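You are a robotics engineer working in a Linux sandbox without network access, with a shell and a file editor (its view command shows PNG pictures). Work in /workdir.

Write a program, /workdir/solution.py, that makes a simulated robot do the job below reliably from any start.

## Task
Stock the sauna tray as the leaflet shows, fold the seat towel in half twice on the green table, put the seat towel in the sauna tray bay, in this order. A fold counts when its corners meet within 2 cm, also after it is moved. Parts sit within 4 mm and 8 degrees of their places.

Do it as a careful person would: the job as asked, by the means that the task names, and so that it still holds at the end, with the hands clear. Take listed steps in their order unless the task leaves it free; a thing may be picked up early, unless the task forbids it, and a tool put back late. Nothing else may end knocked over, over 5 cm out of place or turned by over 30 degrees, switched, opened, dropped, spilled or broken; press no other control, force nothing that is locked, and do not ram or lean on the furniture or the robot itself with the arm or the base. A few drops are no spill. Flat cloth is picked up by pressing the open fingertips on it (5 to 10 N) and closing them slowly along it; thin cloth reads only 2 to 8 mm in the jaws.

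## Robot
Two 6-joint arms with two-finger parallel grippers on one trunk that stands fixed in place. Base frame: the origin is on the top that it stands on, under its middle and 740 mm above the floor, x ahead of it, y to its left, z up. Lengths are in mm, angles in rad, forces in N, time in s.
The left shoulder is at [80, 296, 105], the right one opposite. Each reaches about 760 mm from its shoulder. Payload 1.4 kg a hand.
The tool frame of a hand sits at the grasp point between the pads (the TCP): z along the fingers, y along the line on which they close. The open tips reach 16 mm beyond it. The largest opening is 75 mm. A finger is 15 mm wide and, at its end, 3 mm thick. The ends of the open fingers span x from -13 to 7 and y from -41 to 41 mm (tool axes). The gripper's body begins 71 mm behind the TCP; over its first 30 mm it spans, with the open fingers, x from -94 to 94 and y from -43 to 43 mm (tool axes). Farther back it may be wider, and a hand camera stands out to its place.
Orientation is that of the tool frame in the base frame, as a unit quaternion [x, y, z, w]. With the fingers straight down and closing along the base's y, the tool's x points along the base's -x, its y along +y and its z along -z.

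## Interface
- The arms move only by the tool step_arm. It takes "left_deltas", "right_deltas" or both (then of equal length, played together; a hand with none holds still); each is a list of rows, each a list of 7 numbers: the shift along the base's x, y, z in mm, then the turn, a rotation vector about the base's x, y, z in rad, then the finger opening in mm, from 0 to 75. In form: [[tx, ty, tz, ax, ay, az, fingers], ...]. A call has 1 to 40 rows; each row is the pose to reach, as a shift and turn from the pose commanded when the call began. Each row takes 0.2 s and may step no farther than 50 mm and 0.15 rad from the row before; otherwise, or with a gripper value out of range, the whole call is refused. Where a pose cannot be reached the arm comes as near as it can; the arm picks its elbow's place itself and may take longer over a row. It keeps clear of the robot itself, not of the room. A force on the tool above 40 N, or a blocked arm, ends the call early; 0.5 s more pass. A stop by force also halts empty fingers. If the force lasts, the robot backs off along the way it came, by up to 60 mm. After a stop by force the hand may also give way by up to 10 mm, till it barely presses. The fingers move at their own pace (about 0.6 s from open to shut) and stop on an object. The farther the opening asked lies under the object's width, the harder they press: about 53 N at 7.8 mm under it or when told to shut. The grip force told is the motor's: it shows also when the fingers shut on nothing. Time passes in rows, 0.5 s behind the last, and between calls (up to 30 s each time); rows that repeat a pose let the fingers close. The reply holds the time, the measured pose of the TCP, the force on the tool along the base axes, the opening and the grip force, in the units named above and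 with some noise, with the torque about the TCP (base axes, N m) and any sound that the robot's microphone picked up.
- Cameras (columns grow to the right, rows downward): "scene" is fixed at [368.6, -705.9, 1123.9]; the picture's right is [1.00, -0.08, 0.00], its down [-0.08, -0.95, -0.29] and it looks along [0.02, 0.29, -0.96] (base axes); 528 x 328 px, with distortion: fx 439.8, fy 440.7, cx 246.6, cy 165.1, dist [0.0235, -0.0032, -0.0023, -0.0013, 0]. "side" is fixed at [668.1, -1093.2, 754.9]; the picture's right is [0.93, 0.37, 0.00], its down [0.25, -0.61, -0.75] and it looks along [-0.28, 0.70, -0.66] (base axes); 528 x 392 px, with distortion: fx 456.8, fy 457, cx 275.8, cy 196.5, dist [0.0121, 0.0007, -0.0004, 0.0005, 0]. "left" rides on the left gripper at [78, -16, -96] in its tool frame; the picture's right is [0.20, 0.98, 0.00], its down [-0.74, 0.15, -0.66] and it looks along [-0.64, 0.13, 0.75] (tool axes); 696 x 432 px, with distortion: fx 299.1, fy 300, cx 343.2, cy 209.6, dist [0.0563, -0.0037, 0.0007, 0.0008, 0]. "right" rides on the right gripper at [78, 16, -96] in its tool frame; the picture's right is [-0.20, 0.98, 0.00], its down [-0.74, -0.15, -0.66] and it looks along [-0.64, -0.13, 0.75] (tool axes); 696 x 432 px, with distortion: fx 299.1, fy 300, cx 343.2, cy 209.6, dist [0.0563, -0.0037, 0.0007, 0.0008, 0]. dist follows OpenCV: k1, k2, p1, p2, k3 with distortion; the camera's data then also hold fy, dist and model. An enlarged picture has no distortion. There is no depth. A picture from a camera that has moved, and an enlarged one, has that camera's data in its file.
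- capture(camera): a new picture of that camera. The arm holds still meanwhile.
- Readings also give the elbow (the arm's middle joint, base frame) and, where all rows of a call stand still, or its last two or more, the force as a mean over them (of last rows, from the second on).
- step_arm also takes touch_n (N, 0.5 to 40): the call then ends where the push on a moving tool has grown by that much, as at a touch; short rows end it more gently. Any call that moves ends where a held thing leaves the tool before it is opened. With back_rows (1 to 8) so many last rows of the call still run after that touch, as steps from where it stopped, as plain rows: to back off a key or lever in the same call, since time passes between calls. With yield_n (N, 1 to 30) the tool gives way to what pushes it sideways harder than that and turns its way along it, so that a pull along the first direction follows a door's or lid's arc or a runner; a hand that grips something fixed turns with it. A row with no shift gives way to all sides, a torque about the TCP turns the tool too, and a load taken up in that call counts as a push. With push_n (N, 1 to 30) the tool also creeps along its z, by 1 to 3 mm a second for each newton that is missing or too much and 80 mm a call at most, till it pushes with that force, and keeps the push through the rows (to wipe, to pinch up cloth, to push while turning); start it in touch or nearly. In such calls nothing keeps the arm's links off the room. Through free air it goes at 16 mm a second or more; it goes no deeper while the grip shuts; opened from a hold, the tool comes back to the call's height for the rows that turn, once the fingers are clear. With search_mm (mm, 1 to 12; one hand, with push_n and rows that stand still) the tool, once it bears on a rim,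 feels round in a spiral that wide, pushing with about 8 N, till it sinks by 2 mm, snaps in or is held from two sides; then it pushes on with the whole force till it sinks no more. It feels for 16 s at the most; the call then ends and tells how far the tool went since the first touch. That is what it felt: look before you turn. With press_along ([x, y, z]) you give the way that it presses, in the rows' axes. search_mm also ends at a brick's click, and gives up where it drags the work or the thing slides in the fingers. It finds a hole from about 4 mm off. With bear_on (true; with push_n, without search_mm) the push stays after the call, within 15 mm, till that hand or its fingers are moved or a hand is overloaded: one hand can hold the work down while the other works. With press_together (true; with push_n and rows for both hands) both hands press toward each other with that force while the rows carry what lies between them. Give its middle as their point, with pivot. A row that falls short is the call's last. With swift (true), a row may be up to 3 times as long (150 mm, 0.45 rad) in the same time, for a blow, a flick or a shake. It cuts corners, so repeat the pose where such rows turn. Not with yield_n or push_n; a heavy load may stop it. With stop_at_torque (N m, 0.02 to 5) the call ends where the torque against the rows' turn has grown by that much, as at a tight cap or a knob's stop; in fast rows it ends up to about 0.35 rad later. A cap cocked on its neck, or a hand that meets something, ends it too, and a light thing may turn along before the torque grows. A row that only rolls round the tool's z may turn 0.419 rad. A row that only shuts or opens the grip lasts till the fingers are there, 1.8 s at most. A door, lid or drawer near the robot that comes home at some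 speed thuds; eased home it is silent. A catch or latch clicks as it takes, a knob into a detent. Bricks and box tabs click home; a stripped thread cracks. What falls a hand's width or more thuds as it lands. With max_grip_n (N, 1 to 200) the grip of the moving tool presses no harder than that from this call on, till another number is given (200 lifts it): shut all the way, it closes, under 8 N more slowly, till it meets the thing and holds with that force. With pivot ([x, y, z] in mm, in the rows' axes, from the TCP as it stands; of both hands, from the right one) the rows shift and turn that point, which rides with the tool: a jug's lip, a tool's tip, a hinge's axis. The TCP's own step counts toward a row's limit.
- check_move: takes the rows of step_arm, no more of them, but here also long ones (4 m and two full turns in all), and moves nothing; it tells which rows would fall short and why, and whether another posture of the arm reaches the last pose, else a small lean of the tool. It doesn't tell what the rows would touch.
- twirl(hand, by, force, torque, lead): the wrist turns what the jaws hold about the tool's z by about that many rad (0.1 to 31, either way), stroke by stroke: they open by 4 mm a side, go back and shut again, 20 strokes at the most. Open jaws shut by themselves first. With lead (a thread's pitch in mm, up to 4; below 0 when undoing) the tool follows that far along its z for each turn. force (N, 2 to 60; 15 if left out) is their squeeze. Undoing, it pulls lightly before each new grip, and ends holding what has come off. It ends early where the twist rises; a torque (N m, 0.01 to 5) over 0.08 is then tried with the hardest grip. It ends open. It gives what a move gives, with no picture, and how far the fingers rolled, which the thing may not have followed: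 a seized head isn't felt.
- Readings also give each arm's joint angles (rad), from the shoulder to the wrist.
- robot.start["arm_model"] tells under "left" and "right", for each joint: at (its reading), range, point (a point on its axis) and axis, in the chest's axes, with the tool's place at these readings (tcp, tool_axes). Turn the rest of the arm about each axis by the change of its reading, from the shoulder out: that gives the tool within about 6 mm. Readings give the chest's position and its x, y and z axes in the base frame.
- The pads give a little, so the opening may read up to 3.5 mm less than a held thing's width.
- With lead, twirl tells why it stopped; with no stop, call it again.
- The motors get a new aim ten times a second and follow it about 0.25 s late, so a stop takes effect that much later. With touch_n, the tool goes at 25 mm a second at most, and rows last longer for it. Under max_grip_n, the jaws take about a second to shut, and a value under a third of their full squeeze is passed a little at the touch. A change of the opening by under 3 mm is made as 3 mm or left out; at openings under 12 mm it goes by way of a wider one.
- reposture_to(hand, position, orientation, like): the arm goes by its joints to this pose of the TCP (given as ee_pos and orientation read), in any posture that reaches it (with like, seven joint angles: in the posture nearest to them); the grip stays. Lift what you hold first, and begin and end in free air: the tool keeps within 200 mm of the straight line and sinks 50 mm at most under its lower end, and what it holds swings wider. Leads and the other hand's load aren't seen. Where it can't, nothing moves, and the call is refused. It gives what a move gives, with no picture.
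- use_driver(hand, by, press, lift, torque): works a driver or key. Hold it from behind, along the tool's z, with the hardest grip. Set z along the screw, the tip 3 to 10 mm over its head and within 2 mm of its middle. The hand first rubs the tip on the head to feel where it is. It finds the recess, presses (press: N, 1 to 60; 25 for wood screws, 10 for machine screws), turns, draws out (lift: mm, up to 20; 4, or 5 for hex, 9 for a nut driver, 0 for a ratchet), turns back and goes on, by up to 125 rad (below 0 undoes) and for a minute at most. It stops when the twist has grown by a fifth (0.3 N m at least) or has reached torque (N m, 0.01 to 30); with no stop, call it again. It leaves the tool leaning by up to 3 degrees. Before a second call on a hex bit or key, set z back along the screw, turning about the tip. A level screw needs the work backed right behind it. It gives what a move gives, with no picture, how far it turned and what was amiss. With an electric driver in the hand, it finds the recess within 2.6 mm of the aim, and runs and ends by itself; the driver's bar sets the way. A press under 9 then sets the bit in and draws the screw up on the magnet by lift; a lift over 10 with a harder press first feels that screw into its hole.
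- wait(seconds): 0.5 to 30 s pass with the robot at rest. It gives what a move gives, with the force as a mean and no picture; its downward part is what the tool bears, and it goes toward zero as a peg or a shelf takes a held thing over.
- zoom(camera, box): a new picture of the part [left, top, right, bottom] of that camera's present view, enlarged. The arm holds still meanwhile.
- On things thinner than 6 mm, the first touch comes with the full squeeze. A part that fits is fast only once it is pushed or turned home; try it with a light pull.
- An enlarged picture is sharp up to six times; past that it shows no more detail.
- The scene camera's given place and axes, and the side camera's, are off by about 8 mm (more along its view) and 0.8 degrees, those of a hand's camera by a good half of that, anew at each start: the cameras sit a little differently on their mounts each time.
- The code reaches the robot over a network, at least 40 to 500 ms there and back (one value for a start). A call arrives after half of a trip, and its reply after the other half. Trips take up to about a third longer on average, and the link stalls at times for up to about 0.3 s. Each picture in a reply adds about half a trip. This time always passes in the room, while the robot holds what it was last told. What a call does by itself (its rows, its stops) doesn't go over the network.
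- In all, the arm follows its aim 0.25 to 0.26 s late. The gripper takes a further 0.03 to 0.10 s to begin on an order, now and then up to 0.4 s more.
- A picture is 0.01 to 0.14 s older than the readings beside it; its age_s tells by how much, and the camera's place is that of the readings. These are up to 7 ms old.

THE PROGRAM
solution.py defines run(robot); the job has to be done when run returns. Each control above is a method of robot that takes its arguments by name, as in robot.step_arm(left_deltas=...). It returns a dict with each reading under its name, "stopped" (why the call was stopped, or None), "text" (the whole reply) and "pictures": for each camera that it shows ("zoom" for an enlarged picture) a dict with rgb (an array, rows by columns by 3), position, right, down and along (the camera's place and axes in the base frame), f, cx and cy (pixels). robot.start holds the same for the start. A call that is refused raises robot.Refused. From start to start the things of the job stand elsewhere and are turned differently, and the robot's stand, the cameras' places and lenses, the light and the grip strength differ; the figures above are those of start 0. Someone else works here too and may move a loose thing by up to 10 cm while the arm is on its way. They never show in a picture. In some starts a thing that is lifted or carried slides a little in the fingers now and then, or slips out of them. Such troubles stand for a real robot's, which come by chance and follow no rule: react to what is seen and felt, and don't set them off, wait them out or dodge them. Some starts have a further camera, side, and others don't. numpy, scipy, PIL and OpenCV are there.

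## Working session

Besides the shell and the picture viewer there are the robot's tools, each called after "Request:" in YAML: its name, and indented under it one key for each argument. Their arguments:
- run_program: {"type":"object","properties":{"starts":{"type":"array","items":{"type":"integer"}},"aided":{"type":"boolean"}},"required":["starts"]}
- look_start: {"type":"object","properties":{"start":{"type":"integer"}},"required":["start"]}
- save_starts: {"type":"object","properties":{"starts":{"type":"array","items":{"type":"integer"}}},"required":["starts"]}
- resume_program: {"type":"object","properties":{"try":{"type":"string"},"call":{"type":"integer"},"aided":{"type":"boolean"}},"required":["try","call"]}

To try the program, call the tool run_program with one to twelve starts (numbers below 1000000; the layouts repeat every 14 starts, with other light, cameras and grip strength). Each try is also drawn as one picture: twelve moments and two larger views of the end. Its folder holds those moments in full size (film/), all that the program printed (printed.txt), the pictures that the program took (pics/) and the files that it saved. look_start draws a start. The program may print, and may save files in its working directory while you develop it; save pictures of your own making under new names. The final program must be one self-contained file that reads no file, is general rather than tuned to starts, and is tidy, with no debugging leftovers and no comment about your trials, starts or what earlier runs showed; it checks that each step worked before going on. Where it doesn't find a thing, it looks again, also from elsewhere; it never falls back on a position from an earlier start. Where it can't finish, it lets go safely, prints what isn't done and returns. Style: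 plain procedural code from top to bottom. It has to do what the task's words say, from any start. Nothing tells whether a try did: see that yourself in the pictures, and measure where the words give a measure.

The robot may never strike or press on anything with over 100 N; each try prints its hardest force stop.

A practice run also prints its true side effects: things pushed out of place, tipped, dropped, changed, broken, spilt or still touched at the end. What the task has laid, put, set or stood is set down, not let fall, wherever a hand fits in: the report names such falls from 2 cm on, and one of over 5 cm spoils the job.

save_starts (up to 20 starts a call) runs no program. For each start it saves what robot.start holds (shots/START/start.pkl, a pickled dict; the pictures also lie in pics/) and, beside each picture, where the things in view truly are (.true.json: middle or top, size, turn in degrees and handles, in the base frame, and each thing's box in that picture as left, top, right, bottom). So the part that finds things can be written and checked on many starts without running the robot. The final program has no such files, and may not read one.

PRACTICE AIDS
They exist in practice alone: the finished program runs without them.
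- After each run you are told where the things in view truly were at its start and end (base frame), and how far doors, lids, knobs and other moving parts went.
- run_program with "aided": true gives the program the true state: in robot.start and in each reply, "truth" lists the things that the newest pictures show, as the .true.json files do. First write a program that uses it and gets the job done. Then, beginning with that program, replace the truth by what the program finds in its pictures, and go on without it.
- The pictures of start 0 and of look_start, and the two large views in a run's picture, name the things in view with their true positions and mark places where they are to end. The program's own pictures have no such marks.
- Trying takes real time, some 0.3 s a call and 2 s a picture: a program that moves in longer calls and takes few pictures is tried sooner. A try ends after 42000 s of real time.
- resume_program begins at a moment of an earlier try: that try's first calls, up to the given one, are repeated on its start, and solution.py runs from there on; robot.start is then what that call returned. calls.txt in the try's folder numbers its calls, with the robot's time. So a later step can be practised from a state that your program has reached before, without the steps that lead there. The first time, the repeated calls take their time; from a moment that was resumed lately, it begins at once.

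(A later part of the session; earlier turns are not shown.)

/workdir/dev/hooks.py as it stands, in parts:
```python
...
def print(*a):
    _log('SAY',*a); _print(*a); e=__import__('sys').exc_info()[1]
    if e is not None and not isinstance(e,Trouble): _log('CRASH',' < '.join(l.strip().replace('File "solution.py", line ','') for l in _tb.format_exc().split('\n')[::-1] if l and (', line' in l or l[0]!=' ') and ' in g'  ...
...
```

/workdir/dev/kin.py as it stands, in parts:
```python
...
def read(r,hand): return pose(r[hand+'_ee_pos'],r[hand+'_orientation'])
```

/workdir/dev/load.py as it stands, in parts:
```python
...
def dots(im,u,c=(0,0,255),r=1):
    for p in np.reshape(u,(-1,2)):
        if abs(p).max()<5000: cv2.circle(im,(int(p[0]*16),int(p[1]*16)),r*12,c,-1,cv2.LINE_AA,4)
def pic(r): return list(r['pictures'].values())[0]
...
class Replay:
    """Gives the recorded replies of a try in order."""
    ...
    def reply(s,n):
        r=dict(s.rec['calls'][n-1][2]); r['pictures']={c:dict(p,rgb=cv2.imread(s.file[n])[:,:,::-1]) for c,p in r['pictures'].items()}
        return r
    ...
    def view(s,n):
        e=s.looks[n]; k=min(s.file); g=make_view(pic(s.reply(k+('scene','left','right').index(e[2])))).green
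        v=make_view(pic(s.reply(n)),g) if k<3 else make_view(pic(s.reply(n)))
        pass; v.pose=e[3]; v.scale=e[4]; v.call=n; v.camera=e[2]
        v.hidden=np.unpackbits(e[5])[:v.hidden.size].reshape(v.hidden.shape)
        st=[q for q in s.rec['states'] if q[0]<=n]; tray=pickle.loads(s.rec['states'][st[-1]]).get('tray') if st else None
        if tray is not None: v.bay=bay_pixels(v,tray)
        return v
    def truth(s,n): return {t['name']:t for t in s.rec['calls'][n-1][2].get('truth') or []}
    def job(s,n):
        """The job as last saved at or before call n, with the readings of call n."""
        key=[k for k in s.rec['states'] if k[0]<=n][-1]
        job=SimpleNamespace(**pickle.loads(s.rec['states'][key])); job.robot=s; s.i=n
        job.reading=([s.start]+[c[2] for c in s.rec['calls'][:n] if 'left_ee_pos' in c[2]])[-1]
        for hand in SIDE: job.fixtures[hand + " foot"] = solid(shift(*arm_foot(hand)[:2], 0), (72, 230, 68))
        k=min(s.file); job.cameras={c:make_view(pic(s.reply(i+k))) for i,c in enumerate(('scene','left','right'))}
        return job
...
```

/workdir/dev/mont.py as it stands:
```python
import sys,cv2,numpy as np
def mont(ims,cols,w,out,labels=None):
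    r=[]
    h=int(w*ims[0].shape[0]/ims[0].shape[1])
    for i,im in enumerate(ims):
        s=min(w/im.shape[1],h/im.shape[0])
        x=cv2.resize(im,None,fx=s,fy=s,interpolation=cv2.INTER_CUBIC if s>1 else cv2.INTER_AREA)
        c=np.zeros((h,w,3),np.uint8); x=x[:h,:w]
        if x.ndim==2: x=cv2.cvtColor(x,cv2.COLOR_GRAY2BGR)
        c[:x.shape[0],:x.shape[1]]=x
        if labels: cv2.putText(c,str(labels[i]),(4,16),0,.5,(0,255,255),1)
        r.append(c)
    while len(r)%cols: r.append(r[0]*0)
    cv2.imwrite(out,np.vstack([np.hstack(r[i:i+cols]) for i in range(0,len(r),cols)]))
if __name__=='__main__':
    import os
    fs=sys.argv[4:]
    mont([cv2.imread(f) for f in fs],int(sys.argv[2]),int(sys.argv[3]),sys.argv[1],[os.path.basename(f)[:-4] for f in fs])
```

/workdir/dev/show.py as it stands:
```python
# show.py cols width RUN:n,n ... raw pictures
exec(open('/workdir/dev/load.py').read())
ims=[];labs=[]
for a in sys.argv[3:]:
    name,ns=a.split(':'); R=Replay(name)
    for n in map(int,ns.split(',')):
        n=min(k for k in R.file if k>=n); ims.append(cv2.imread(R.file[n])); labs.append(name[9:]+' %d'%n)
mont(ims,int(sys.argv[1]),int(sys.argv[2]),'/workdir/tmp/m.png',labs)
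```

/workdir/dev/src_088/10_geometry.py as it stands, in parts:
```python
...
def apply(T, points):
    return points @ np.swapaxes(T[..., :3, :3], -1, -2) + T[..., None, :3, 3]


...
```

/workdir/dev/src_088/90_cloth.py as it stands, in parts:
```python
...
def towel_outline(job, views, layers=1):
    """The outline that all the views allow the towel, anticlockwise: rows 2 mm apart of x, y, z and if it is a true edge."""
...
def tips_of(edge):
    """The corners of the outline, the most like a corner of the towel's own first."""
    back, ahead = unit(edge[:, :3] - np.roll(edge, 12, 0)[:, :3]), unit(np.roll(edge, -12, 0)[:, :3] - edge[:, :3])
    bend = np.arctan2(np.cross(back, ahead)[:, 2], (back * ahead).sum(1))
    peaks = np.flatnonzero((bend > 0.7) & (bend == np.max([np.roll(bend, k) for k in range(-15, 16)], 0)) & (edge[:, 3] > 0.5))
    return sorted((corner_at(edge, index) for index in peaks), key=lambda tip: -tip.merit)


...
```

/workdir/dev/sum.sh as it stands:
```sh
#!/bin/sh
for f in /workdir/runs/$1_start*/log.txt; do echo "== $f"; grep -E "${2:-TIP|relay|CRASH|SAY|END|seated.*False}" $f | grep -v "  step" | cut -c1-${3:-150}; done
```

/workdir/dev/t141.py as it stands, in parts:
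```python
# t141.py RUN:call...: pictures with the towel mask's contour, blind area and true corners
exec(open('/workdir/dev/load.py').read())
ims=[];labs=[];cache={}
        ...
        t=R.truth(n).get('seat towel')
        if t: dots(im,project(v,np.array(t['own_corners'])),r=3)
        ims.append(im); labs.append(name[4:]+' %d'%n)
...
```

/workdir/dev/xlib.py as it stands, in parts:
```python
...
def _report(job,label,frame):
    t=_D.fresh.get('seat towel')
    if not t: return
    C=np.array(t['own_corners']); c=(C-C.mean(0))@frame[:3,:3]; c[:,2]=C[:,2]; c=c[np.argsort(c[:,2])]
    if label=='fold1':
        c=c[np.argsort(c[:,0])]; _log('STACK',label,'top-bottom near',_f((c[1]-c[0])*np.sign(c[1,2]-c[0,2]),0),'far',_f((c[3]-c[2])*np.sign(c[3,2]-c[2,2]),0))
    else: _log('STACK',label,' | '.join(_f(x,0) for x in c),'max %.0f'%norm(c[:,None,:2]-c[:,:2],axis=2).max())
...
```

Request:
run_program:
  starts: [224,257,211,214,204,206,195,222,219,221]
  aided: true

```text
start 224: the program ran to its end; ended at 2106 s after 882 calls; force stops 0; side effects: none; picture: runs/088_start224/film.png
truly, at the start (base frame, mm): tar shampoo bottle middle [446.0, -172.0, 57.0], turned 150.0 degrees; lotion bottle middle [362.0, -381.0, 52.0], turned -80.0 degrees; birch scent bottle middle [277.0, -473.0, 49.0], turned 8.0 degrees; sauna honey bottle middle [161.0, -324.0, 40.0], turned -136.0 degrees; tar soap bar middle [194.0, -393.0, 35.0], turned -39.0 degrees; sauna sand timer middle [464.0, -266.0, 9.0], turned -49.0 degrees; nail brush middle [276.0, -357.0, 43.0], turned 11.0 degrees; pumice stone middle [342.0, -276.0, 38.0], turned -110.0 degrees; seat towel middle [214.0, -137.0, 21.0], its own corners [[191.0, -116.0, 3.0], [102.0, -80.0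, 6.0], [129.0, -212.0, 8.0], [345.0, -72.0, 3.0]], 27% lying open; green table top [375.0, -191.0, 0.0], turned -45.0 degrees; sauna tray bay top [541.0, -463.0, 5.0], turned -45.0 degrees; sauna tray middle [502.0, -502.0, 15.0], turned -45.0 degrees
truly, at the end (base frame, mm): tar shampoo bottle middle [466.0, -675.0, 63.0], turned 91.0 degrees; lotion bottle middle [332.0, -538.0, 58.0], turned -110.0 degrees; birch scent bottle middle [422.0, -630.0, 55.0], turned -97.0 degrees; sauna honey bottle middle [377.0, -584.0, 46.0], turned 119.0 degrees; tar soap bar middle [506.0, -627.0, 41.0], turned -45.0 degrees; sauna sand timer middle [460.0, -582.0, 71.0], turned -45.0 degrees; nail brush middle [418.0, -540.0, 49.0], turned -46.0 degrees; pumice stone middle [373.0, -496.0, 44.0], turned 134.0 degrees; seat towel middle [533.0, -461.0, 18.0], its own corners [[543.0, -584.0, 14.0], [537.0, -589.0, 23.0], [532.0, -580.0, 28.0], [535.0, -582.0, 9.0]], 26% lying open; green table top [375.0, -191.0, 0.0], turned -45.0 degrees; sauna tray bay top [541.0, -463.0, 5.0], turned -45.0 degrees
Trying again: the hands found no short edge of the towel.
The tray is stocked, and the folded towel lies in its bay.
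882 t2105 END cpu 129 rss 472 8

start 257: the program ran to its end; ended at 1785 s after 820 calls; force stops 0; side effects: none; picture: runs/088_start257/film.png
truly, at the start (base frame, mm): tar shampoo bottle middle [388.0, -264.0, 57.0], turned -25.0 degrees; lotion bottle middle [365.0, -385.0, 52.0], turned -46.0 degrees; birch scent bottle middle [437.0, -216.0, 49.0], turned 81.0 degrees; sauna honey bottle middle [242.0, -450.0, 40.0], turned 152.0 degrees; tar soap bar middle [311.0, -420.0, 35.0], turned -40.0 degrees; sauna sand timer middle [450.0, -310.0, 9.0], turned -46.0 degrees; nail brush middle [344.0, -304.0, 43.0], turned 30.0 degrees; pumice stone middle [219.0, -338.0, 38.0], turned 52.0 degrees; seat towel middle [266.0, -129.0, 20.0], its own corners [[229.0, -116.0, 3.0], [138.0, -130.0, 7.0], [237.0, -246.0, 4.0], [341.0, -3.0, 3.0]], 28% lying open; green table top [375.0, -191.0, 0.0], turned -45.0 degrees; sauna tray bay top [541.0, -463.0, 5.0], turned -45.0 degrees; sauna tray middle [502.0, -502.0, 15.0], turned -45.0 degrees
truly, at the end (base frame, mm): tar shampoo bottle middle [467.0, -676.0, 63.0], turned -54.0 degrees; lotion bottle middle [332.0, -539.0, 58.0], turned -75.0 degrees; birch scent bottle middle [422.0, -629.0, 55.0], turned -174.0 degrees; sauna honey bottle middle [379.0, -585.0, 46.0], turned -16.0 degrees; tar soap bar middle [506.0, -627.0, 41.0], turned 135.0 degrees; sauna sand timer middle [458.0, -583.0, 71.0], turned -46.0 degrees; nail brush middle [418.0, -542.0, 49.0], turned -45.0 degrees; pumice stone middle [373.0, -497.0, 44.0], turned -46.0 degrees; seat towel middle [539.0, -461.0, 18.0], its own corners [[542.0, -587.0, 20.0], [548.0, -588.0, 9.0], [546.0, -572.0, 9.0], [533.0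, -582.0, 25.0]], 26% lying open; green table top [375.0, -191.0, 0.0], turned -45.0 degrees; sauna tray bay top [541.0, -463.0, 5.0], turned -45.0 degrees
Trying again: the nail brush has slid in the fingers.
Trying again: the soap slipped in the fingers.
Trying again: the honey bottle slipped in the fingers.
Trying again: the soap slipped in the fingers.
Trying again: the towel is not to be seen.
The tray is stocked, and the folded towel lies in its bay.
820 t1784 END cpu 190 rss 501 8

start 211: the program ran to its end; ended at 1072 s after 491 calls; force stops 0; side effects: none; picture: runs/088_start211/film.png
truly, at the start (base frame, mm): tar shampoo bottle middle [466.0, -176.0, 57.0], turned 115.0 degrees; lotion bottle middle [417.0, -241.0, 52.0], turned -8.0 degrees; birch scent bottle middle [280.0, -426.0, 49.0], turned 175.0 degrees; sauna honey bottle middle [140.0, -359.0, 40.0], turned -57.0 degrees; tar soap bar middle [357.0, -401.0, 35.0], turned -115.0 degrees; sauna sand timer middle [437.0, -313.0, 9.0], turned -37.0 degrees; nail brush middle [351.0, -314.0, 43.0], turned 159.0 degrees; pumice stone middle [233.0, -380.0, 38.0], turned -74.0 degrees; seat towel middle [233.0, -166.0, 21.0], its own corners [[197.0, -155.0, 3.0], [108.0, -168.0, 4.0], [208.0, -282.0, 5.0], [326.0, -29.0, 3.0]], 29% lying open; green table top [375.0, -191.0, 0.0], turned -45.0 degrees; sauna tray bay top [541.0, -463.0, 5.0], turned -45.0 degrees; sauna tray middle [502.0, -502.0, 15.0], turned -45.0 degrees
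truly, at the end (base frame, mm): tar shampoo bottle middle [467.0, -675.0, 63.0], turned 55.0 degrees; lotion bottle middle [332.0, -538.0, 58.0], turned -68.0 degrees; birch scent bottle middle [421.0, -630.0, 55.0], turned 146.0 degrees; sauna honey bottle middle [376.0, -584.0, 46.0], turned -132.0 degrees; tar soap bar middle [505.0, -627.0, 41.0], turned 135.0 degrees; sauna sand timer middle [459.0, -583.0, 71.0], turned -46.0 degrees; nail brush middle [418.0, -540.0, 49.0], turned -45.0 degrees; pumice stone middle [372.0, -496.0, 44.0], turned -45.0 degrees; seat towel middle [533.0, -457.0, 18.0], its own corners [[540.0, -584.0, 21.0], [537.0, -585.0, 14.0], [528.0, -577.0, 9.0], [527.0, -575.0, 33.0]], 26% lying open; green table top [375.0, -191.0, 0.0], turned -45.0 degrees; sauna tray bay top [541.0, -463.0, 5.0], turned -45.0 degrees
The tray is stocked, and the folded towel lies in its bay.
491 t1070 END cpu 116 rss 409 8

start 214: the program ran to its end; ended at 1266 s after 503 calls; force stops 0; side effects: none; picture: runs/088_start214/film.png
truly, at the start (base frame, mm): tar shampoo bottle middle [276.0, -354.0, 57.0], turned 41.0 degrees; lotion bottle middle [181.0, -398.0, 52.0], turned 44.0 degrees; birch scent bottle middle [251.0, -510.0, 49.0], turned -149.0 degrees; sauna honey bottle middle [205.0, -336.0, 40.0], turned -26.0 degrees; tar soap bar middle [345.0, -394.0, 35.0], turned 67.0 degrees; sauna sand timer middle [434.0, -319.0, 9.0], turned -55.0 degrees; nail brush middle [361.0, -245.0, 43.0], turned -32.0 degrees; pumice stone middle [414.0, -196.0, 38.0], turned -63.0 degrees; seat towel middle [245.0, -123.0, 20.0], its own corners [[211.0, -122.0, 3.0], [119.0, -150.0, 8.0], [253.0, -246.0, 3.0], [328.0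, 33.0, 3.0]], 31% lying open; green table top [375.0, -191.0, 0.0], turned -45.0 degrees; sauna tray bay top [541.0, -463.0, 5.0], turned -45.0 degrees; sauna tray middle [502.0, -502.0, 15.0], turned -45.0 degrees; leaflet middle [789.0, -281.0, 133.0], turned -49.0 degrees
truly, at the end (base frame, mm): tar shampoo bottle middle [465.0, -675.0, 63.0], turned 54.0 degrees; lotion bottle middle [330.0, -537.0, 58.0], turned 59.0 degrees; birch scent bottle middle [421.0, -628.0, 55.0], turned 150.0 degrees; sauna honey bottle middle [378.0, -585.0, 46.0], turned 154.0 degrees; tar soap bar middle [506.0, -629.0, 41.0], turned 135.0 degrees; sauna sand timer middle [459.0, -580.0, 71.0], turned -45.0 degrees; nail brush middle [418.0, -540.0, 49.0], turned -45.0 degrees; pumice stone middle [374.0, -495.0, 44.0], turned -45.0 degrees; seat towel middle [530.0, -462.0, 18.0], its own corners [[536.0, -587.0, 20.0], [539.0, -589.0, 9.0], [526.0, -583.0, 9.0], [529.0, -578.0, 31.0]], 26% lying open; green table top [375.0, -191.0, 0.0], turned -45.0 degrees; sauna tray bay top [541.0, -463.0, 5.0], turned -45.0 degrees
The tray is stocked, and the folded towel lies in its bay.
503 t1264 END cpu 118 rss 496 8

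start 204: the program did not end by itself; ended at 47 s after 37 calls; force stops 0; side effects: none; picture: runs/088_start204/film.png
truly, at the start (base frame, mm): tar shampoo bottle middle [317.0, -431.0, 57.0], turned 14.0 degrees; lotion bottle middle [381.0, -381.0, 52.0], turned -130.0 degrees; birch scent bottle middle [232.0, -488.0, 49.0], turned -176.0 degrees; sauna honey bottle middle [282.0, -367.0, 40.0], turned -59.0 degrees; tar soap bar middle [173.0, -437.0, 35.0], turned 120.0 degrees; sauna sand timer middle [458.0, -277.0, 9.0], turned -51.0 degrees; nail brush middle [403.0, -198.0, 43.0], turned -158.0 degrees; pumice stone middle [154.0, -278.0, 38.0], turned 53.0 degrees; seat towel middle [223.0, -124.0, 20.0], its own corners [[189.0, -124.0, 3.0], [96.0, -152.0, 8.0], [230.0, -249.0, 3.0], [311.0, 32.0, 3.0]], 31% lying open; green table top [375.0, -191.0, 0.0], turned -45.0 degrees; sauna tray bay top [541.0, -463.0, 5.0], turned -45.0 degrees; sauna tray middle [502.0, -502.0, 15.0], turned -45.0 degrees; leaflet middle [717.0, -275.0, 133.0], turned -43.0 degrees
truly, at the end (base frame, mm): tar shampoo bottle middle [317.0, -431.0, 57.0], turned 14.0 degrees; lotion bottle middle [381.0, -381.0, 52.0], turned -130.0 degrees; birch scent bottle middle [232.0, -488.0, 49.0], turned -176.0 degrees; sauna honey bottle middle [282.0, -367.0, 40.0], turned -59.0 degrees; tar soap bar middle [173.0, -437.0, 35.0], turned 120.0 degrees; sauna sand timer middle [458.0, -277.0, 9.0], turned -51.0 degrees; nail brush middle [403.0, -198.0, 43.0], turned -158.0 degrees; pumice stone middle [154.0, -278.0, 38.0], turned 53.0 degrees; seat towel middle [223.0, -124.0, 20.0], its own corners [[189.0, -124.0, 3.0], [96.0, -152.0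, 8.0], [230.0, -249.0, 3.0], [311.0, 32.0, 3.0]], 31% lying open; green table top [375.0, -191.0, 0.0], turned -45.0 degrees; sauna tray bay top [541.0, -463.0, 5.0], turned -45.0 degrees

start 206: the program ran to its end; ended at 1058 s after 488 calls; force stops 0; side effects: none; picture: runs/088_start206/film.png
truly, at the start (base frame, mm): tar shampoo bottle middle [376.0, -264.0, 57.0], turned 66.0 degrees; lotion bottle middle [357.0, -399.0, 52.0], turned -63.0 degrees; birch scent bottle middle [216.0, -346.0, 49.0], turned -41.0 degrees; sauna honey bottle middle [273.0, -443.0, 40.0], turned 39.0 degrees; tar soap bar middle [231.0, -405.0, 35.0], turned 30.0 degrees; sauna sand timer middle [463.0, -269.0, 9.0], turned -42.0 degrees; nail brush middle [391.0, -353.0, 43.0], turned 93.0 degrees; pumice stone middle [172.0, -389.0, 38.0], turned 58.0 degrees; seat towel middle [230.0, -118.0, 22.0], its own corners [[203.0, -99.0, 3.0], [110.0, -88.0, 5.0], [171.0, -218.0, 5.0], [370.0, -20.0, 3.0]], 29% lying open; green table top [375.0, -191.0, 0.0], turned -45.0 degrees; sauna tray bay top [541.0, -463.0, 5.0], turned -45.0 degrees; sauna tray middle [502.0, -502.0, 15.0], turned -45.0 degrees
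truly, at the end (base frame, mm): tar shampoo bottle middle [466.0, -675.0, 63.0], turned 22.0 degrees; lotion bottle middle [332.0, -538.0, 58.0], turned -92.0 degrees; birch scent bottle middle [421.0, -631.0, 55.0], turned 109.0 degrees; sauna honey bottle middle [375.0, -585.0, 46.0], turned 55.0 degrees; tar soap bar middle [506.0, -628.0, 41.0], turned -45.0 degrees; sauna sand timer middle [460.0, -582.0, 71.0], turned -45.0 degrees; nail brush middle [418.0, -540.0, 49.0], turned -45.0 degrees; pumice stone middle [373.0, -496.0, 44.0], turned 135.0 degrees; seat towel middle [535.0, -456.0, 18.0], its own corners [[547.0, -582.0, 18.0], [540.0, -584.0, 14.0], [534.0, -577.0, 9.0], [530.0, -573.0, 34.0]], 26% lying open; green table top [375.0, -191.0, 0.0], turned -45.0 degrees; sauna tray bay top [541.0, -463.0, 5.0], turned -45.0 degrees
The tray is stocked, and the folded towel lies in its bay.
488 t1056 END cpu 109 rss 469 8

start 195: the program ran to its end; ended at 1098 s after 481 calls; force stops 0; side effects: none; picture: runs/088_start195/film.png
truly, at the start (base frame, mm): tar shampoo bottle middle [446.0, -171.0, 57.0], turned -172.0 degrees; lotion bottle middle [266.0, -372.0, 52.0], turned -109.0 degrees; birch scent bottle middle [258.0, -497.0, 49.0], turned 87.0 degrees; sauna honey bottle middle [221.0, -420.0, 40.0], turned -56.0 degrees; tar soap bar middle [302.0, -447.0, 35.0], turned -28.0 degrees; sauna sand timer middle [441.0, -292.0, 9.0], turned -46.0 degrees; nail brush middle [399.0, -223.0, 43.0], turned -173.0 degrees; pumice stone middle [377.0, -371.0, 38.0], turned -64.0 degrees; seat towel middle [232.0, -166.0, 21.0], its own corners [[199.0, -159.0, 3.0], [106.0, -171.0, 4.0], [215.0, -284.0, 6.0],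 [327.0, -31.0, 3.0]], 29% lying open; green table top [375.0, -191.0, 0.0], turned -45.0 degrees; sauna tray bay top [541.0, -463.0, 5.0], turned -45.0 degrees; sauna tray middle [502.0, -502.0, 15.0], turned -45.0 degrees
truly, at the end (base frame, mm): tar shampoo bottle middle [466.0, -675.0, 63.0], turned 127.0 degrees; lotion bottle middle [331.0, -538.0, 58.0], turned -138.0 degrees; birch scent bottle middle [422.0, -631.0, 55.0], turned 131.0 degrees; sauna honey bottle middle [378.0, -585.0, 46.0], turned -131.0 degrees; tar soap bar middle [506.0, -628.0, 41.0], turned -45.0 degrees; sauna sand timer middle [459.0, -581.0, 71.0], turned -45.0 degrees; nail brush middle [417.0, -541.0, 49.0], turned -45.0 degrees; pumice stone middle [373.0, -495.0, 44.0], turned -45.0 degrees; seat towel middle [532.0, -461.0, 18.0], its own corners [[545.0, -588.0, 19.0], [544.0, -587.0, 12.0], [532.0, -581.0, 9.0], [534.0, -581.0, 26.0]], 26% lying open; green table top [375.0, -191.0, 0.0], turned -45.0 degrees; sauna tray bay top [541.0, -463.0, 5.0], turned -45.0 degrees
The tray is stocked, and the folded towel lies in its bay.
481 t1096 END cpu 108 rss 446 8

start 222: the program ran to its end; ended at 2002 s after 892 calls; force stops 0; side effects: none; picture: runs/088_start222/film.png
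truly, at the start (base frame, mm): tar shampoo bottle middle [381.0, -262.0, 57.0], turned -43.0 degrees; lotion bottle middle [256.0, -347.0, 52.0], turned -31.0 degrees; birch scent bottle middle [262.0, -477.0, 49.0], turned -61.0 degrees; sauna honey bottle middle [157.0, -282.0, 40.0], turned -98.0 degrees; tar soap bar middle [334.0, -365.0, 35.0], turned -176.0 degrees; sauna sand timer middle [437.0, -307.0, 9.0], turned -49.0 degrees; nail brush middle [402.0, -199.0, 43.0], turned -82.0 degrees; pumice stone middle [128.0, -384.0, 38.0], turned 112.0 degrees; seat towel middle [240.0, -164.0, 21.0], its own corners [[210.0, -152.0, 3.0], [114.0, -163.0, 6.0], [216.0, -281.0, 4.0], [318.0, -46.0, 3.0]], 28% lying open; green table top [375.0, -191.0, 0.0], turned -45.0 degrees; sauna tray bay top [541.0, -463.0, 5.0], turned -45.0 degrees; sauna tray middle [502.0, -502.0, 15.0], turned -45.0 degrees; leaflet middle [726.0, -233.0, 133.0], turned -46.0 degrees
truly, at the end (base frame, mm): tar shampoo bottle middle [465.0, -675.0, 63.0], turned -73.0 degrees; lotion bottle middle [331.0, -538.0, 58.0], turned -58.0 degrees; birch scent bottle middle [421.0, -629.0, 55.0], turned -137.0 degrees; sauna honey bottle middle [375.0, -585.0, 46.0], turned 157.0 degrees; tar soap bar middle [506.0, -627.0, 41.0], turned 135.0 degrees; sauna sand timer middle [458.0, -582.0, 71.0], turned -46.0 degrees; nail brush middle [417.0, -541.0, 49.0], turned -46.0 degrees; pumice stone middle [373.0, -497.0, 44.0], turned 135.0 degrees; seat towel middle [532.0, -455.0, 18.0], its own corners [[520.0, -575.0, 31.0], [522.0, -574.0, 9.0], [530.0, -579.0, 13.0], [528.0, -584.0, 17.0]], 26% lying open; green table top [375.0, -191.0, 0.0], turned -45.0 degrees; sauna tray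 bay top [541.0, -463.0, 5.0], turned -45.0 degrees
Trying again: the nail brush slipped in the fingers.
Trying again: the nail brush slipped in the fingers.
Trying again: the sand timer has slid in the fingers.
Trying again: the towel is not to be seen.
The tray is stocked, and the folded towel lies in its bay.
892 t2000 END cpu 255 rss 629 8

start 219: the program ran to its end; ended at 1202 s after 547 calls; force stops 0; side effects: none; picture: runs/088_start219/film.png
truly, at the start (base frame, mm): tar shampoo bottle middle [397.0, -239.0, 57.0], turned 113.0 degrees; lotion bottle middle [373.0, -379.0, 52.0], turned -59.0 degrees; birch scent bottle middle [272.0, -360.0, 49.0], turned -129.0 degrees; sauna honey bottle middle [160.0, -397.0, 40.0], turned -115.0 degrees; tar soap bar middle [319.0, -405.0, 35.0], turned -28.0 degrees; sauna sand timer middle [459.0, -298.0, 9.0], turned -41.0 degrees; nail brush middle [357.0, -283.0, 43.0], turned -65.0 degrees; pumice stone middle [205.0, -317.0, 38.0], turned 137.0 degrees; seat towel middle [283.0, -120.0, 21.0], its own corners [[249.0, -109.0, 3.0], [158.0, -122.0, 5.0], [261.0, -235.0, 5.0], [357.0, 1.0, 3.0]], 28% lying open; green table top [375.0, -191.0, 0.0], turned -45.0 degrees; sauna tray bay top [541.0, -463.0, 5.0], turned -45.0 degrees; sauna tray middle [502.0, -502.0, 15.0], turned -45.0 degrees; leaflet middle [726.0, -247.0, 133.0], turned -36.0 degrees
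truly, at the end (base frame, mm): tar shampoo bottle middle [467.0, -674.0, 63.0], turned 86.0 degrees; lotion bottle middle [331.0, -539.0, 58.0], turned -87.0 degrees; birch scent bottle middle [420.0, -629.0, 55.0], turned 6.0 degrees; sauna honey bottle middle [377.0, -584.0, 46.0], turned 94.0 degrees; tar soap bar middle [506.0, -627.0, 41.0], turned -45.0 degrees; sauna sand timer middle [459.0, -581.0, 71.0], turned -45.0 degrees; nail brush middle [418.0, -540.0, 49.0], turned -45.0 degrees; pumice stone middle [372.0, -496.0, 44.0], turned 135.0 degrees; seat towel middle [534.0, -463.0, 18.0], its own corners [[545.0, -588.0, 20.0], [547.0, -590.0, 12.0], [536.0, -581.0, 9.0], [537.0, -584.0, 29.0]], 25% lying open; green table top [375.0, -191.0, 0.0], turned -45.0 degrees; sauna tray bay top [541.0, -463.0, 5.0], turned -45.0 degrees
Trying again: the tar bottle has slid in the fingers.
Trying again: the tar bottle has slid in the fingers.
The tray is stocked, and the folded towel lies in its bay.
547 t1201 END cpu 142 rss 418 8

start 221: the program ran to its end; ended at 1093 s after 479 calls; force stops 0; side effects: none; picture: runs/088_start221/film.png
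truly, at the start (base frame, mm): tar shampoo bottle middle [280.0, -460.0, 57.0], turned -133.0 degrees; lotion bottle middle [419.0, -204.0, 52.0], turned -52.0 degrees; birch scent bottle middle [304.0, -328.0, 49.0], turned 95.0 degrees; sauna honey bottle middle [175.0, -342.0, 40.0], turned 51.0 degrees; tar soap bar middle [350.0, -264.0, 35.0], turned -135.0 degrees; sauna sand timer middle [374.0, -346.0, 9.0], turned -49.0 degrees; nail brush middle [199.0, -427.0, 43.0], turned -88.0 degrees; pumice stone middle [234.0, -389.0, 38.0], turned -64.0 degrees; seat towel middle [276.0, -142.0, 21.0], its own corners [[243.0, -131.0, 3.0], [152.0, -144.0, 4.0], [249.0, -253.0, 4.0], [352.0, -19.0, 3.0]], 28% lying open; green table top [375.0, -191.0, 0.0], turned -45.0 degrees; sauna tray bay top [541.0, -463.0, 5.0], turned -45.0 degrees; sauna tray middle [502.0, -502.0, 15.0], turned -45.0 degrees
truly, at the end (base frame, mm): tar shampoo bottle middle [466.0, -675.0, 63.0], turned -133.0 degrees; lotion bottle middle [332.0, -538.0, 58.0], turned -110.0 degrees; birch scent bottle middle [422.0, -628.0, 55.0], turned -71.0 degrees; sauna honey bottle middle [377.0, -586.0, 46.0], turned -40.0 degrees; tar soap bar middle [505.0, -629.0, 41.0], turned 135.0 degrees; sauna sand timer middle [459.0, -581.0, 71.0], turned -45.0 degrees; nail brush middle [418.0, -540.0, 49.0], turned -46.0 degrees; pumice stone middle [374.0, -497.0, 44.0], turned -46.0 degrees; seat towel middle [531.0, -459.0, 18.0], its own corners [[543.0, -585.0, 20.0], [537.0, -587.0, 14.0], [532.0, -580.0, 9.0], [530.0, -577.0, 30.0]], 27% lying open; green table top [375.0, -191.0, 0.0], turned -45.0 degrees; sauna tray bay top [541.0, -463.0, 5.0], turned -45.0 degrees
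The tray is stocked, and the folded towel lies in its bay.
479 t1092 END cpu 106 rss 413 8
```

```bash
cd /workdir; ls -la runs/088_start204/ runs/088_start204/pics | head -30; cat runs/088_start204/printed.txt | tail; tail -5 runs/088_start204/calls.txt | cut -c1-200; free -m; dmesg 2>/dev/null | tail -5; sh dev/sum.sh 088 "STACK (fold|bay)" 200 2>/dev/null| sed -E 's/^[0-9]+ t[0-9]+ STACK //; s/(fold2|bay) .*max/\1/; s/top-bottom//; s#/workdir/runs/##; s#/log.txt##' | tr '\n' '|' | sed 's/==/\n/g'
```

```text
runs/088_start204/:
total 1388
drwxr-xr-x   4 agent agent    4096 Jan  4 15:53 .
drwxr-xr-x 222 agent agent   12288 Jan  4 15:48 ..
-rw-r--r--   1 agent agent     581 Jan  1  1970 calls.txt
drwxr-xr-x   2 agent agent    4096 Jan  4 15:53 film
-rw-r--r--   1 agent agent 1235484 Jan  1  1970 film.png
drwxr-xr-x   2 agent agent    4096 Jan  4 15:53 pics
-rw-r--r--   1 agent agent       0 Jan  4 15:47 printed.txt
-rw-r--r--   1 agent agent  151908 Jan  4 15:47 solution.py

runs/088_start204/pics:
total 9364
drwxr-xr-x 2 agent agent   4096 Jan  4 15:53 .
drwxr-xr-x 4 agent agent   4096 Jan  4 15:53 ..
-rw-r--r-- 1 agent agent    274 Jan  1  1970 000_left.json
-rw-r--r-- 1 agent agent 340354 Jan  1  1970 000_left.png
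-rw-r--r-- 1 agent agent    275 Jan  1  1970 000_right.json
-rw-r--r-- 1 agent agent 448538 Jan  1  1970 000_right.png
-rw-r--r-- 1 agent agent    274 Jan  1  1970 000_scene.json
-rw-r--r-- 1 agent agent 249258 Jan  1  1970 000_scene.png
-rw-r--r-- 1 agent agent    275 Jan  1  1970 000_side.json
-rw-r--r-- 1 agent agent 329136 Jan  1  1970 000_side.png
-rw-r--r-- 1 agent agent    273 Jan  1  1970 001_scene.json
-rw-r--r-- 1 agent agent 249419 Jan  1  1970 001_scene.png
-rw-r--r-- 1 agent agent    274 Jan  1  1970 002_left.json
-rw-r--r-- 1 agent agent 343726 Jan  1  1970 002_left.png
-rw-r--r-- 1 agent agent    274 Jan  1  1970 003_right.json
-rw-r--r-- 1 agent agent 448640 Jan  1  1970 003_right.png
-rw-r--r-- 1 agent agent    274 Jan  1  1970 005_left.json
33 26.0 s zoom
34 29.9 s zoom
35 33.9 s zoom
36 41.9 s zoom
37 46.9 s zoom
               total        used        free      shared  buff/cache   available
Mem:            3984         383        3394          13         452        3601
Swap:              0           0           0

 088_start195|fold1  near 14 3 5 far 0 0 0|fold2 12|bay 15|
 088_start206|fold1  near 10 7 12 far 9 1 3|fold2 18|bay 19|
 088_start211|fold1  near 12 6 12 far 8 4 3|fold2 17|bay 16|
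 088_start214|fold1  near 13 3 7 far 12 4 3|fold2 15|bay 15|
 088_start219|fold1  near 11 0 4 far 11 -1 1|fold2 15|bay 14|
 088_start221|fold1  near 12 6 10 far 9 0 6|fold2 17|bay 15|
 088_start222|fold1  near 14 -6 13 far 10 2 6|fold2 16|bay 12|
 088_start224|fold1  near 7 1 4 far 8 -3 6|fold2 15|bay 12|
 088_start257|fold1  near 16 3 13 far 9 5 3|fold2 17|bay 16|
```

```bash
cd /workdir && for s in 224 257 222; do echo == $s; grep -E "CRASH|SAY.*(towel|hands)|STRETCH [0-9]|CHOSE|TOOK|DRAW_OUT|TAKE_FAR|FIRST_FOLD" runs/088_start$s/log.txt | cut -c1-80 | sed -E 's/ t[0-9]+//' | tr '\n' ';'; echo; done
```

```text
== 224
323 CHOSE {'left': '326 -55', 'right': '157 -223'};344 TOOK left [3] -8 2 10 gap 6.3;348 DRAW_OUT left;359 TAKE_FARTHEST right;380 TOOK right [1] -1 0 14 gap 2.9;393 STRETCH 485;398 TAKE_FARTHEST right;400 DRAW_OUT left;409 TAKE_FARTHEST right;430 TOOK right [1] -2 -0 13 gap 2.7;443 STRETCH 482;448 TAKE_FARTHEST right;450 DRAW_OUT left;459 TAKE_FARTHEST right;482 TOOK right [1] -3 -0 12 gap 3.1;495 STRETCH 486;500 TAKE_FARTHEST right;502 DRAW_OUT left;511 TAKE_FARTHEST right;534 TOOK right [1] 0 1 12 gap 3.1;534 SAY Trying again: the hands found no short edge of the towel.;548 CHOSE {'left': '354 191', 'right': '249 -107'};568 TOOK left []  gap 4.8;588 TOOK right [1] -0 1 7 gap 2.9;596 STRETCH 336;596 DRAW_OUT right;604 TAKE_FARTHEST left;627 TOOK left [3] -1 -2 11 gap 3.1;640 STRETCH 504;645 TAKE_FARTHEST right;666 TOOK right [0 2] 2 1 8 | 60 28 22 gap 2.6;676 STRETCH 361;676 DRAW_OUT right;684 TAKE_FARTHEST left;708 TOOK left [2] -5 -1 -1 gap 2.6;721 STRETCH 506;726 TAKE_FARTHEST right;747 TOOK right [3] 1 0 14 gap 3.1;754 STRETCH 307;764 FIRST_FOLD;776 TOOK left [1] -5 -2 12 gap 3.1;786 TOOK right [0] -10 1 9 gap 2.6;819 TOOK left []  gap 4.4;833 TOOK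 right [1 2] 13 4 -20 | 15 6 10 gap 6.3;865 TOOK right [0 1 2 3] -43 -12 13 | -40 -16 4 | -40 -4 -22 | -33 -12 25 ;882 SAY The tray is stocked, and the folded towel lies in its bay.;
== 257
470 CHOSE {'left': '341 -1', 'right': '243 -244'};492 TOOK left [3] -9 1 14 gap 4.0;510 TOOK right [2] -1 -2 9 gap 3.2;519 STRETCH 309;534 CHOSE {'left': '432 97', 'right': '518 -201'};557 TOOK left [3] 1 1 11 gap 3.2;578 TOOK right [2] 9 1 5 gap 1.5;584 STRETCH 298;594 FIRST_FOLD;606 TOOK left [0] -6 -0 5 gap 2.5;616 TOOK right [1] -11 -2 16 gap 2.8;624 SAY Trying again: the towel is not to be seen.;630 STRETCH 290;645 CHOSE {'left': '209 35', 'right': '344 -253'};662 TOOK left [3] -2 -2 -2 gap 2.8;683 TOOK right [2] 15 -8 -9 gap 2.5;690 STRETCH 315;700 FIRST_FOLD;709 TOOK left [0] -3 -2 1 gap 2.5;722 TOOK right [1] -10 -0 15 gap 2.8;754 TOOK left []  gap 4.8;768 TOOK right [0 3] 24 11 -16 | 14 21 12 gap 6.5;803 TOOK right [0 1 2 3] -38 -4 -10 | -32 -21 18 | -23 -6 21 | -32 -3 -34 ;820 SAY The tray is stocked, and the folded towel lies in its bay.;
== 222
550 CHOSE {'left': '315 -44', 'right': '219 -281'};569 TOOK left [3] 1 -2 11 gap 4.2;588 TOOK right [2] -1 0 6 gap 2.5;598 STRETCH 320;613 CHOSE {'left': '304 128', 'right': '305 -207'};630 TOOK left [0] -3 1 -1 gap 2.5;651 TOOK right [1] -1 0 9 gap 3.6;658 STRETCH 282;668 FIRST_FOLD;681 TOOK left [3] -5 1 4 gap 2.7;695 TOOK right [2] -17 0 0 gap 2.7;702 SAY Trying again: the towel is not to be seen.;707 STRETCH 276;722 CHOSE {'left': '221 45', 'right': '339 -270'};741 TOOK left [0] -4 1 10 gap 2.5;761 TOOK right [1] -2 -2 13 gap 2.9;767 STRETCH 298;777 FIRST_FOLD;788 TOOK left [3] -5 1 4 gap 2.9;798 TOOK right [2] -16 -0 12 gap 2.3;831 TOOK left []  gap 4.6;842 TOOK right [0 3] 13 20 13 | 21 0 -20 gap 6.5;874 TOOK right [0 1 2 3] -32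 -3 -27 | -24 -9 22 | -34 -12 12 | -35 -12 5 g;892 SAY The tray is stocked, and the folded towel lies in its bay.;
```

```bash
cd /workdir; grep -E "^(39[89]|400|44[89]|450) " runs/088_start224/log.txt | cut -c1-130;  grep -E "^(61[7-9]|62[0-4]) " runs/088_start257/log.txt | cut -c1-130; grep -E "^(69[6-9]|70[0-2]|60[3-9]|61[0-3]) " runs/088_start222/log.txt | grep -v "  step"| cut -c1-130 | head -30; cd dev; python show.py 3 520 088_start224:398,400,448 088_start257:623,624 088_start222:702,605,608 2>&1 | tail -3
```

```text
398 t922 PEEK farthest TRUE 312 -23 14 | 392 -201 3 | 297 -37 3 | 350 168 29 open 0.31
398 t922 TAKE_FARTHEST right
399 t925   step r 7 d -141.6 -63.0 120.1 at 312 -378 233 F 1 -0 0 gap 13.6 0.1  
400 t925  outline r400 559 TRUE 312 -23 14 | 392 -201 3 | 297 -37 3 | 350 168 29 open 0.31
400 t925  corner 307 146 BLUNT 167 runs [ 90 174] true#3 err -43.0 -22.0 -24.0
400 t925 DRAW_OUT left
448 t1052 PEEK farthest TRUE 294 -36 13 | 387 -210 3 | 292 -50 3 | 350 167 27 open 0.32
448 t1052 TAKE_FARTHEST right
449 t1055   step r 7 d -141.3 -62.7 120.4 at 310 -376 232 F 1 -0 2 gap 13.6 0.0  
450 t1055  outline r450 588 TRUE 294 -36 13 | 387 -210 3 | 292 -50 3 | 350 167 26 open 0.32
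450 t1055  corner 311 172 BLUNT 173 runs [ 66 220] true#3 err -39.0 5.0 -21.0
450 t1055 DRAW_OUT left
617 t1320   step l 20 d 28.6 7.6 372.2 at 244 65 383 F -0 0 0 gap 2.5 53.0  
617 t1320   step r 20 d 15.7 2.2 385.7 at 299 -235 407 F 2 0 0 gap 2.5 52.8  
618 t1321   step l 1 d 1.6 -0.3 26.1 at 246 64 410 F 0 0 -1 gap 2.5 52.9  
618 t1321   step r 1 d -0.3 3.2 25.6 at 299 -231 431 F 0 1 -1 gap 2.5 53.0  
619 t1326   step l 20 d -78.5 -165.8 0.0 at 168 -103 411 F 0 1 -2 gap 2.5 53.0  
619 t1326   step r 20 d 91.8 -48.8 1.0 at 393 -280 434 F -1 1 -1 gap 2.5 53.2  
620 t1328   step l 5 d -13.6 -50.6 -1.2 at 157 -152 409 F 1 0 -2 gap 2.5 53.0  
620 t1328   step r 5 d 13.1 -5.4 -3.1 at 404 -284 429 F 0 -0 2 gap 2.5 53.0  
621 t1333   step l 20 d 45.2 222.1 -124.5 at 199 65 288 F 1 -1 0 gap 2.5 53.0  
621 t1333   step r 20 d 56.4 219.1 -125.3 at 461 -66 308 F -1 0 -0 gap 2.5 53.1  
622 t1335   step l 8 d 36.4 89.3 -82.2 at 238 155 206 F 0 -1 -0 gap 2.5 53.5  
622 t1335   step r 8 d 37.6 89.5 -83.3 at 497 23 224 F -3 -1 -3 gap 2.5 53.4  
623 t1335  outline l623 625 TRUE 238 142 204 | 515 25 196 | 460 -198 3 | 145 -97 10 open 0.68
623 t1335  corner 144 -102 square 88 runs [164 194] true#3 err -1.2 -4.5 -5.0
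623 t1335  corner 325 -154 BLUNT 75 runs [206  12] true#2 err -135.4 43.5 2.0
624 t1335 SAY Trying again: the towel is not to be seen.
624 t1335 FREE_HANDS
624 t1335 STRETCH
608 t1337  outline s608 551 TRUE 302 128 6 | 301 -209 3 | 489 -222 21 | 418 101 20 open 0.47
608 t1337  corner 305 133 square 90 runs [146 220] true#0 err 2.6 4.8 -1.0
608 t1337  corner 305 -207 square 92 runs [220 116] true#1 err 3.6 2.0 2.0
613 t1356  outline s608 r611 537 TRUE 302 128 6 | 301 -209 3 | 489 -222 21 | 418 101 20 open 0.47
613 t1356  corner 304 128 square 89 runs [188 220] true#0 err 2.3 0.1 -1.0
613 t1356  corner 305 -207 square 90 runs [220 110] true#1 err 3.7 1.7 2.0
613 t1356  corner 305 -207 square 90 runs [220 110] true#1 err 3.7 1.7 2.0
613 t1356  corner 304 128 square 89 runs [188 220] true#0 err 2.3 0.1 -1.0
613 t1356  corner 456 139 square 87 runs [220 148] true#3 err 38.1 37.6 -15.0
613 t1356  corner 499 -218 square 99 runs [78 50] true#2 err 10.1 4.0 -16.0
613 t1356  corner 413 -223 BLUNT 177 runs [12 70] true#2 err -76.1 -0.9 -16.0
613 t1356 CHOSE {'left': '304 128', 'right': '305 -207'}
613 t1356 TAKE_TIP left
702 t1556 SAY Trying again: the towel is not to be seen.
702 t1556 FREE_HANDS
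702 t1556 STRETCH
```

View /workdir/tmp/m.png

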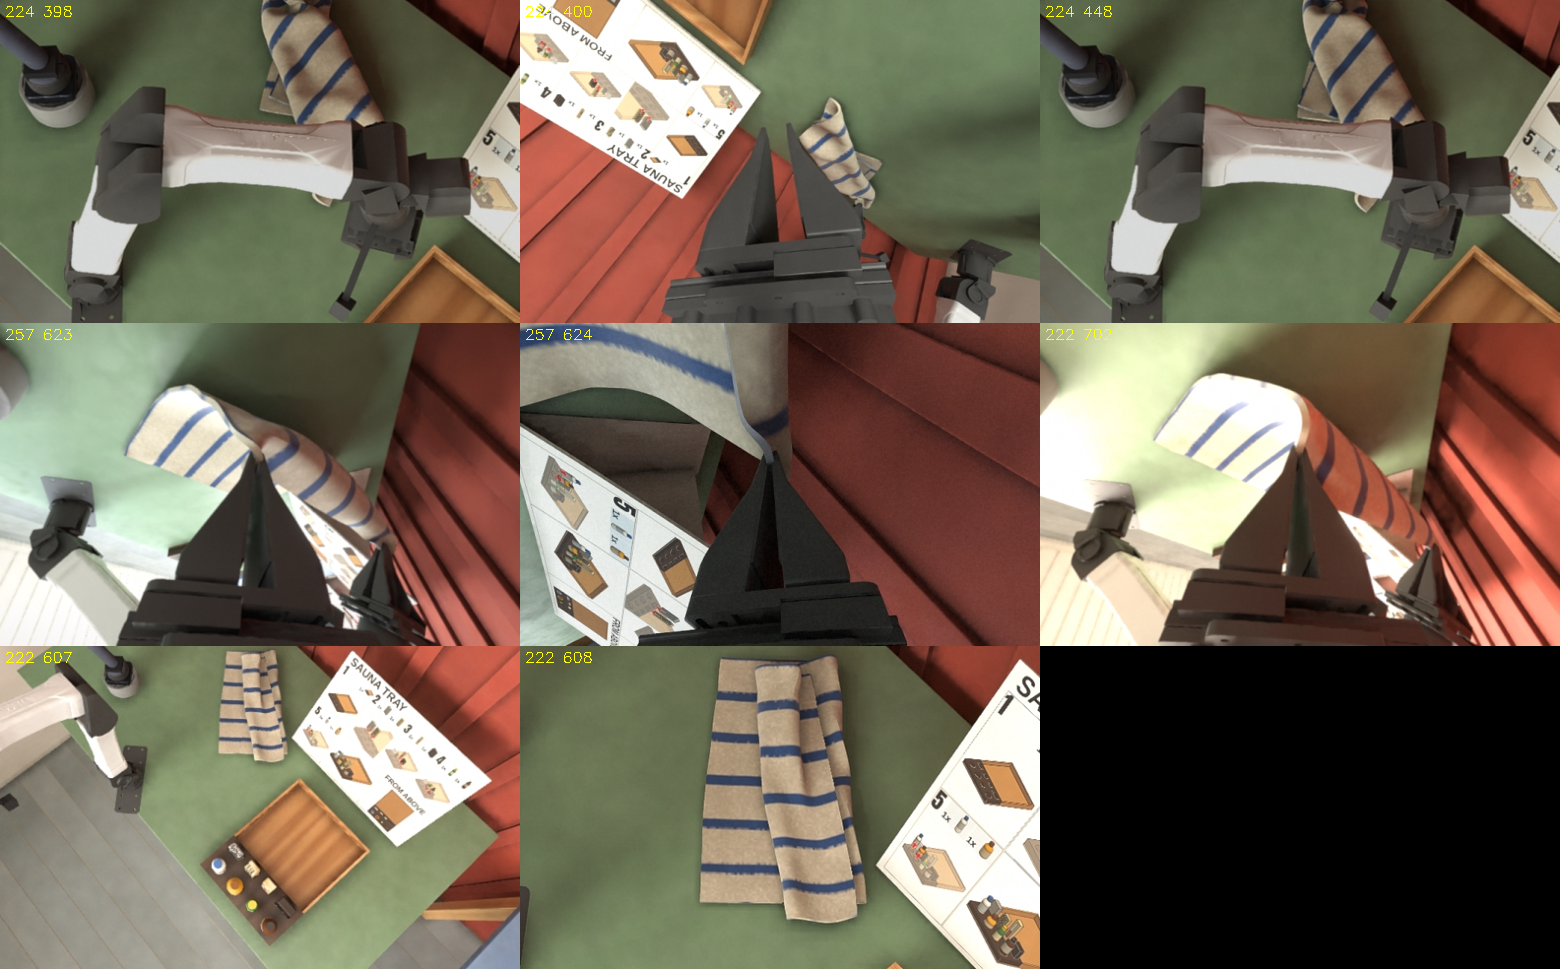

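```bash
cd /workdir/dev; cat > t162.py <<'EOF'
exec(open('/workdir/dev/load.py').read())
ims=[];labs=[]
for name in sys.argv[1:]:
    R=Replay(name); log=open(R.folder+'/log.txt').read().split('\n'); last=''
    for i,l in enumerate(log):
        if 'DRAW_OUT' in l: last='d'
        if 'STRETCH ' in l: last='t'
        if 'TAKE_FARTHEST' in l and last=='t':
            n=int([m for m in log[i:] if ' outline' in m][0].split()[0]); job=R.job(n); v=R.view(n); s=0.7; o=(400,330)
            A=job.desk@np.array([[0,-1/s,0,o[0]],[-1/s,0,0,o[1]],[0,0,-1,6],[0,0,0,1]]); M=v.lens@(inv(v.pose)@A)[:3,[0,1,3]]
            im=cv2.warpPerspective(np.ascontiguousarray(pic(R.reply(n))['rgb'][:,:,::-1]),M,(int(640*s),int(380*s)),flags=cv2.WARP_INVERSE_MAP|cv2.INTER_LINEAR)
            px=lambda p:tuple(int(x) for x in apply(inv(A),np.array([p],float))[0,:2])
            edge=towel_outline(job,[v]); dots(im,apply(inv(A),edge[::3,:3])[:,:2],(255,0,255))
            for t in tips_of(edge): cv2.circle(im,px(t.point),6,(0,255,255) if t.square else (255,255,0),1)
            C=R.truth(n)['seat towel']['own_corners']
            for k,c in enumerate(C): cv2.putText(im,str(k),px(c),0,0.5,(0,0,255),2)
            ims.append(im); labs.append('%s %d'%(name[9:],n)); print(labs[-1],apply(inv(job.desk),np.array(C)).round().tolist())
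mont(ims,3,448,'/workdir/tmp/m.png',labs)
EOF
python t162.py 087_start229 088_start224; cat t141.py | head -30; grep -h -A22 "^def cloth_pixels" src/*.py
```

```text
229 618 [[217.0, -23.0, 3.0], [280.0, -222.0, 31.0], [125.0, 36.0, 3.0], [250.0, 243.0, 21.0]]
229 674 [[126.0, -26.0, 10.0], [236.0, -219.0, 12.0], [116.0, 38.0, 3.0], [250.0, 254.0, 23.0]]
224 400 [[178.0, 63.0, 14.0], [221.0, -127.0, 3.0], [161.0, 52.0, 3.0], [253.0, 243.0, 29.0]]
224 450 [[158.0, 54.0, 13.0], [214.0, -135.0, 3.0], [153.0, 40.0, 3.0], [253.0, 242.0, 26.0]]
224 502 [[162.0, 61.0, 13.0], [206.0, -121.0, 3.0], [155.0, 45.0, 3.0], [253.0, 244.0, 28.0]]
224 647 [[82.0, -26.0, 9.0], [288.0, -231.0, 14.0], [139.0, 36.0, 3.0], [250.0, 252.0, 23.0]]
224 728 [[284.0, -232.0, 17.0], [298.0, 81.0, 15.0], [250.0, 252.0, 37.0], [125.0, 43.0, 3.0]]
# t141.py RUN:call...: pictures with the towel mask's contour, blind area and true corners
exec(open('/workdir/dev/load.py').read())
ims=[];labs=[];cache={}
for a in sys.argv[1:]:
    name,ns=a.split(':'); R=Replay(name)
    for n in map(int,ns.split(',')):
        job=R.job(n); v=R.view(n); im=np.ascontiguousarray(pic(R.reply(n))['rgb'][:,:,::-1]); m,b=towel_mask(job,v)
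        for mm,c in ((b,(255,0,255)),(m,(0,255,255))): cv2.drawContours(im,cv2.findContours(np.uint8(mm),cv2.RETR_LIST,cv2.CHAIN_APPROX_NONE)[0],-1,c,1)
        t=R.truth(n).get('seat towel')
        if t: dots(im,project(v,np.array(t['own_corners'])),r=3)
        ims.append(im); labs.append(name[4:]+' %d'%n)
mont(ims,3 if len(ims)>4 else 2,560 if len(ims)>4 else 696,'/workdir/tmp/m.png',labs)
def cloth_pixels(view, usable, scale):
    """The pixels that are clearly neither table nor shadow, grown to the sharpest edge round them."""
    red, blue, light = cv2.split(view.colour)
    table = view.bare
    nearby = cv2.blur(np.float32(np.dstack([light * table * usable, table * usable])), (int(60 * scale) + 9,) * 2)
    light = light - np.minimum(nearby[..., 0] / (nearby[..., 1] + 0.02), 0)
    warmth = red + blue + 0.3 * np.minimum(light, 0)
    shadow = (warmth < 0.1) & (blue - red < 0.2) & (light < -0.3)
    cloth = ~table & (view.rgb.min(2) < 235) & ((warmth > 0.2) & (light > -0.4) | (blue - red > 0.28))
    seeds = np.int32(cv2.erode(np.uint8(table | shadow | ~usable), None) + 2 * cv2.erode(np.uint8(cloth & usable), None))
    labels = cv2.watershed(np.uint8(np.clip(view.colour * [200, 200, 90] + [90, 90, 160], 0, 255)), seeds)
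    return (labels != 1) & usable


def towel_mask(job, view):
    """The pixels of the towel, the patch on the table that has the most beige and blue in it; and those where it could be hidden."""
    view, scale = hide_parts(job, view), view.lens[0, 0] / view.pose[2, 3]
    hide(view, around(TRAY, job.tray, 3))
    hide(view, np.vstack([around(LEAFLET, job.leaflet, 11) * [1, 1, upright] for upright in (0, 1)]))
    hide(view, grid([-65, 65], [-65, 65], [0, 115]))
    for hand in SIDE:
        hide(view, arm_foot(hand) * [1, 1, 0] + grid([-42, 42], [-108, 108], [0, 12]))
    ground = unproject(view, np.dstack(np.meshgrid(*map(np.arange, view.size)))[::4, ::4], 0)
```

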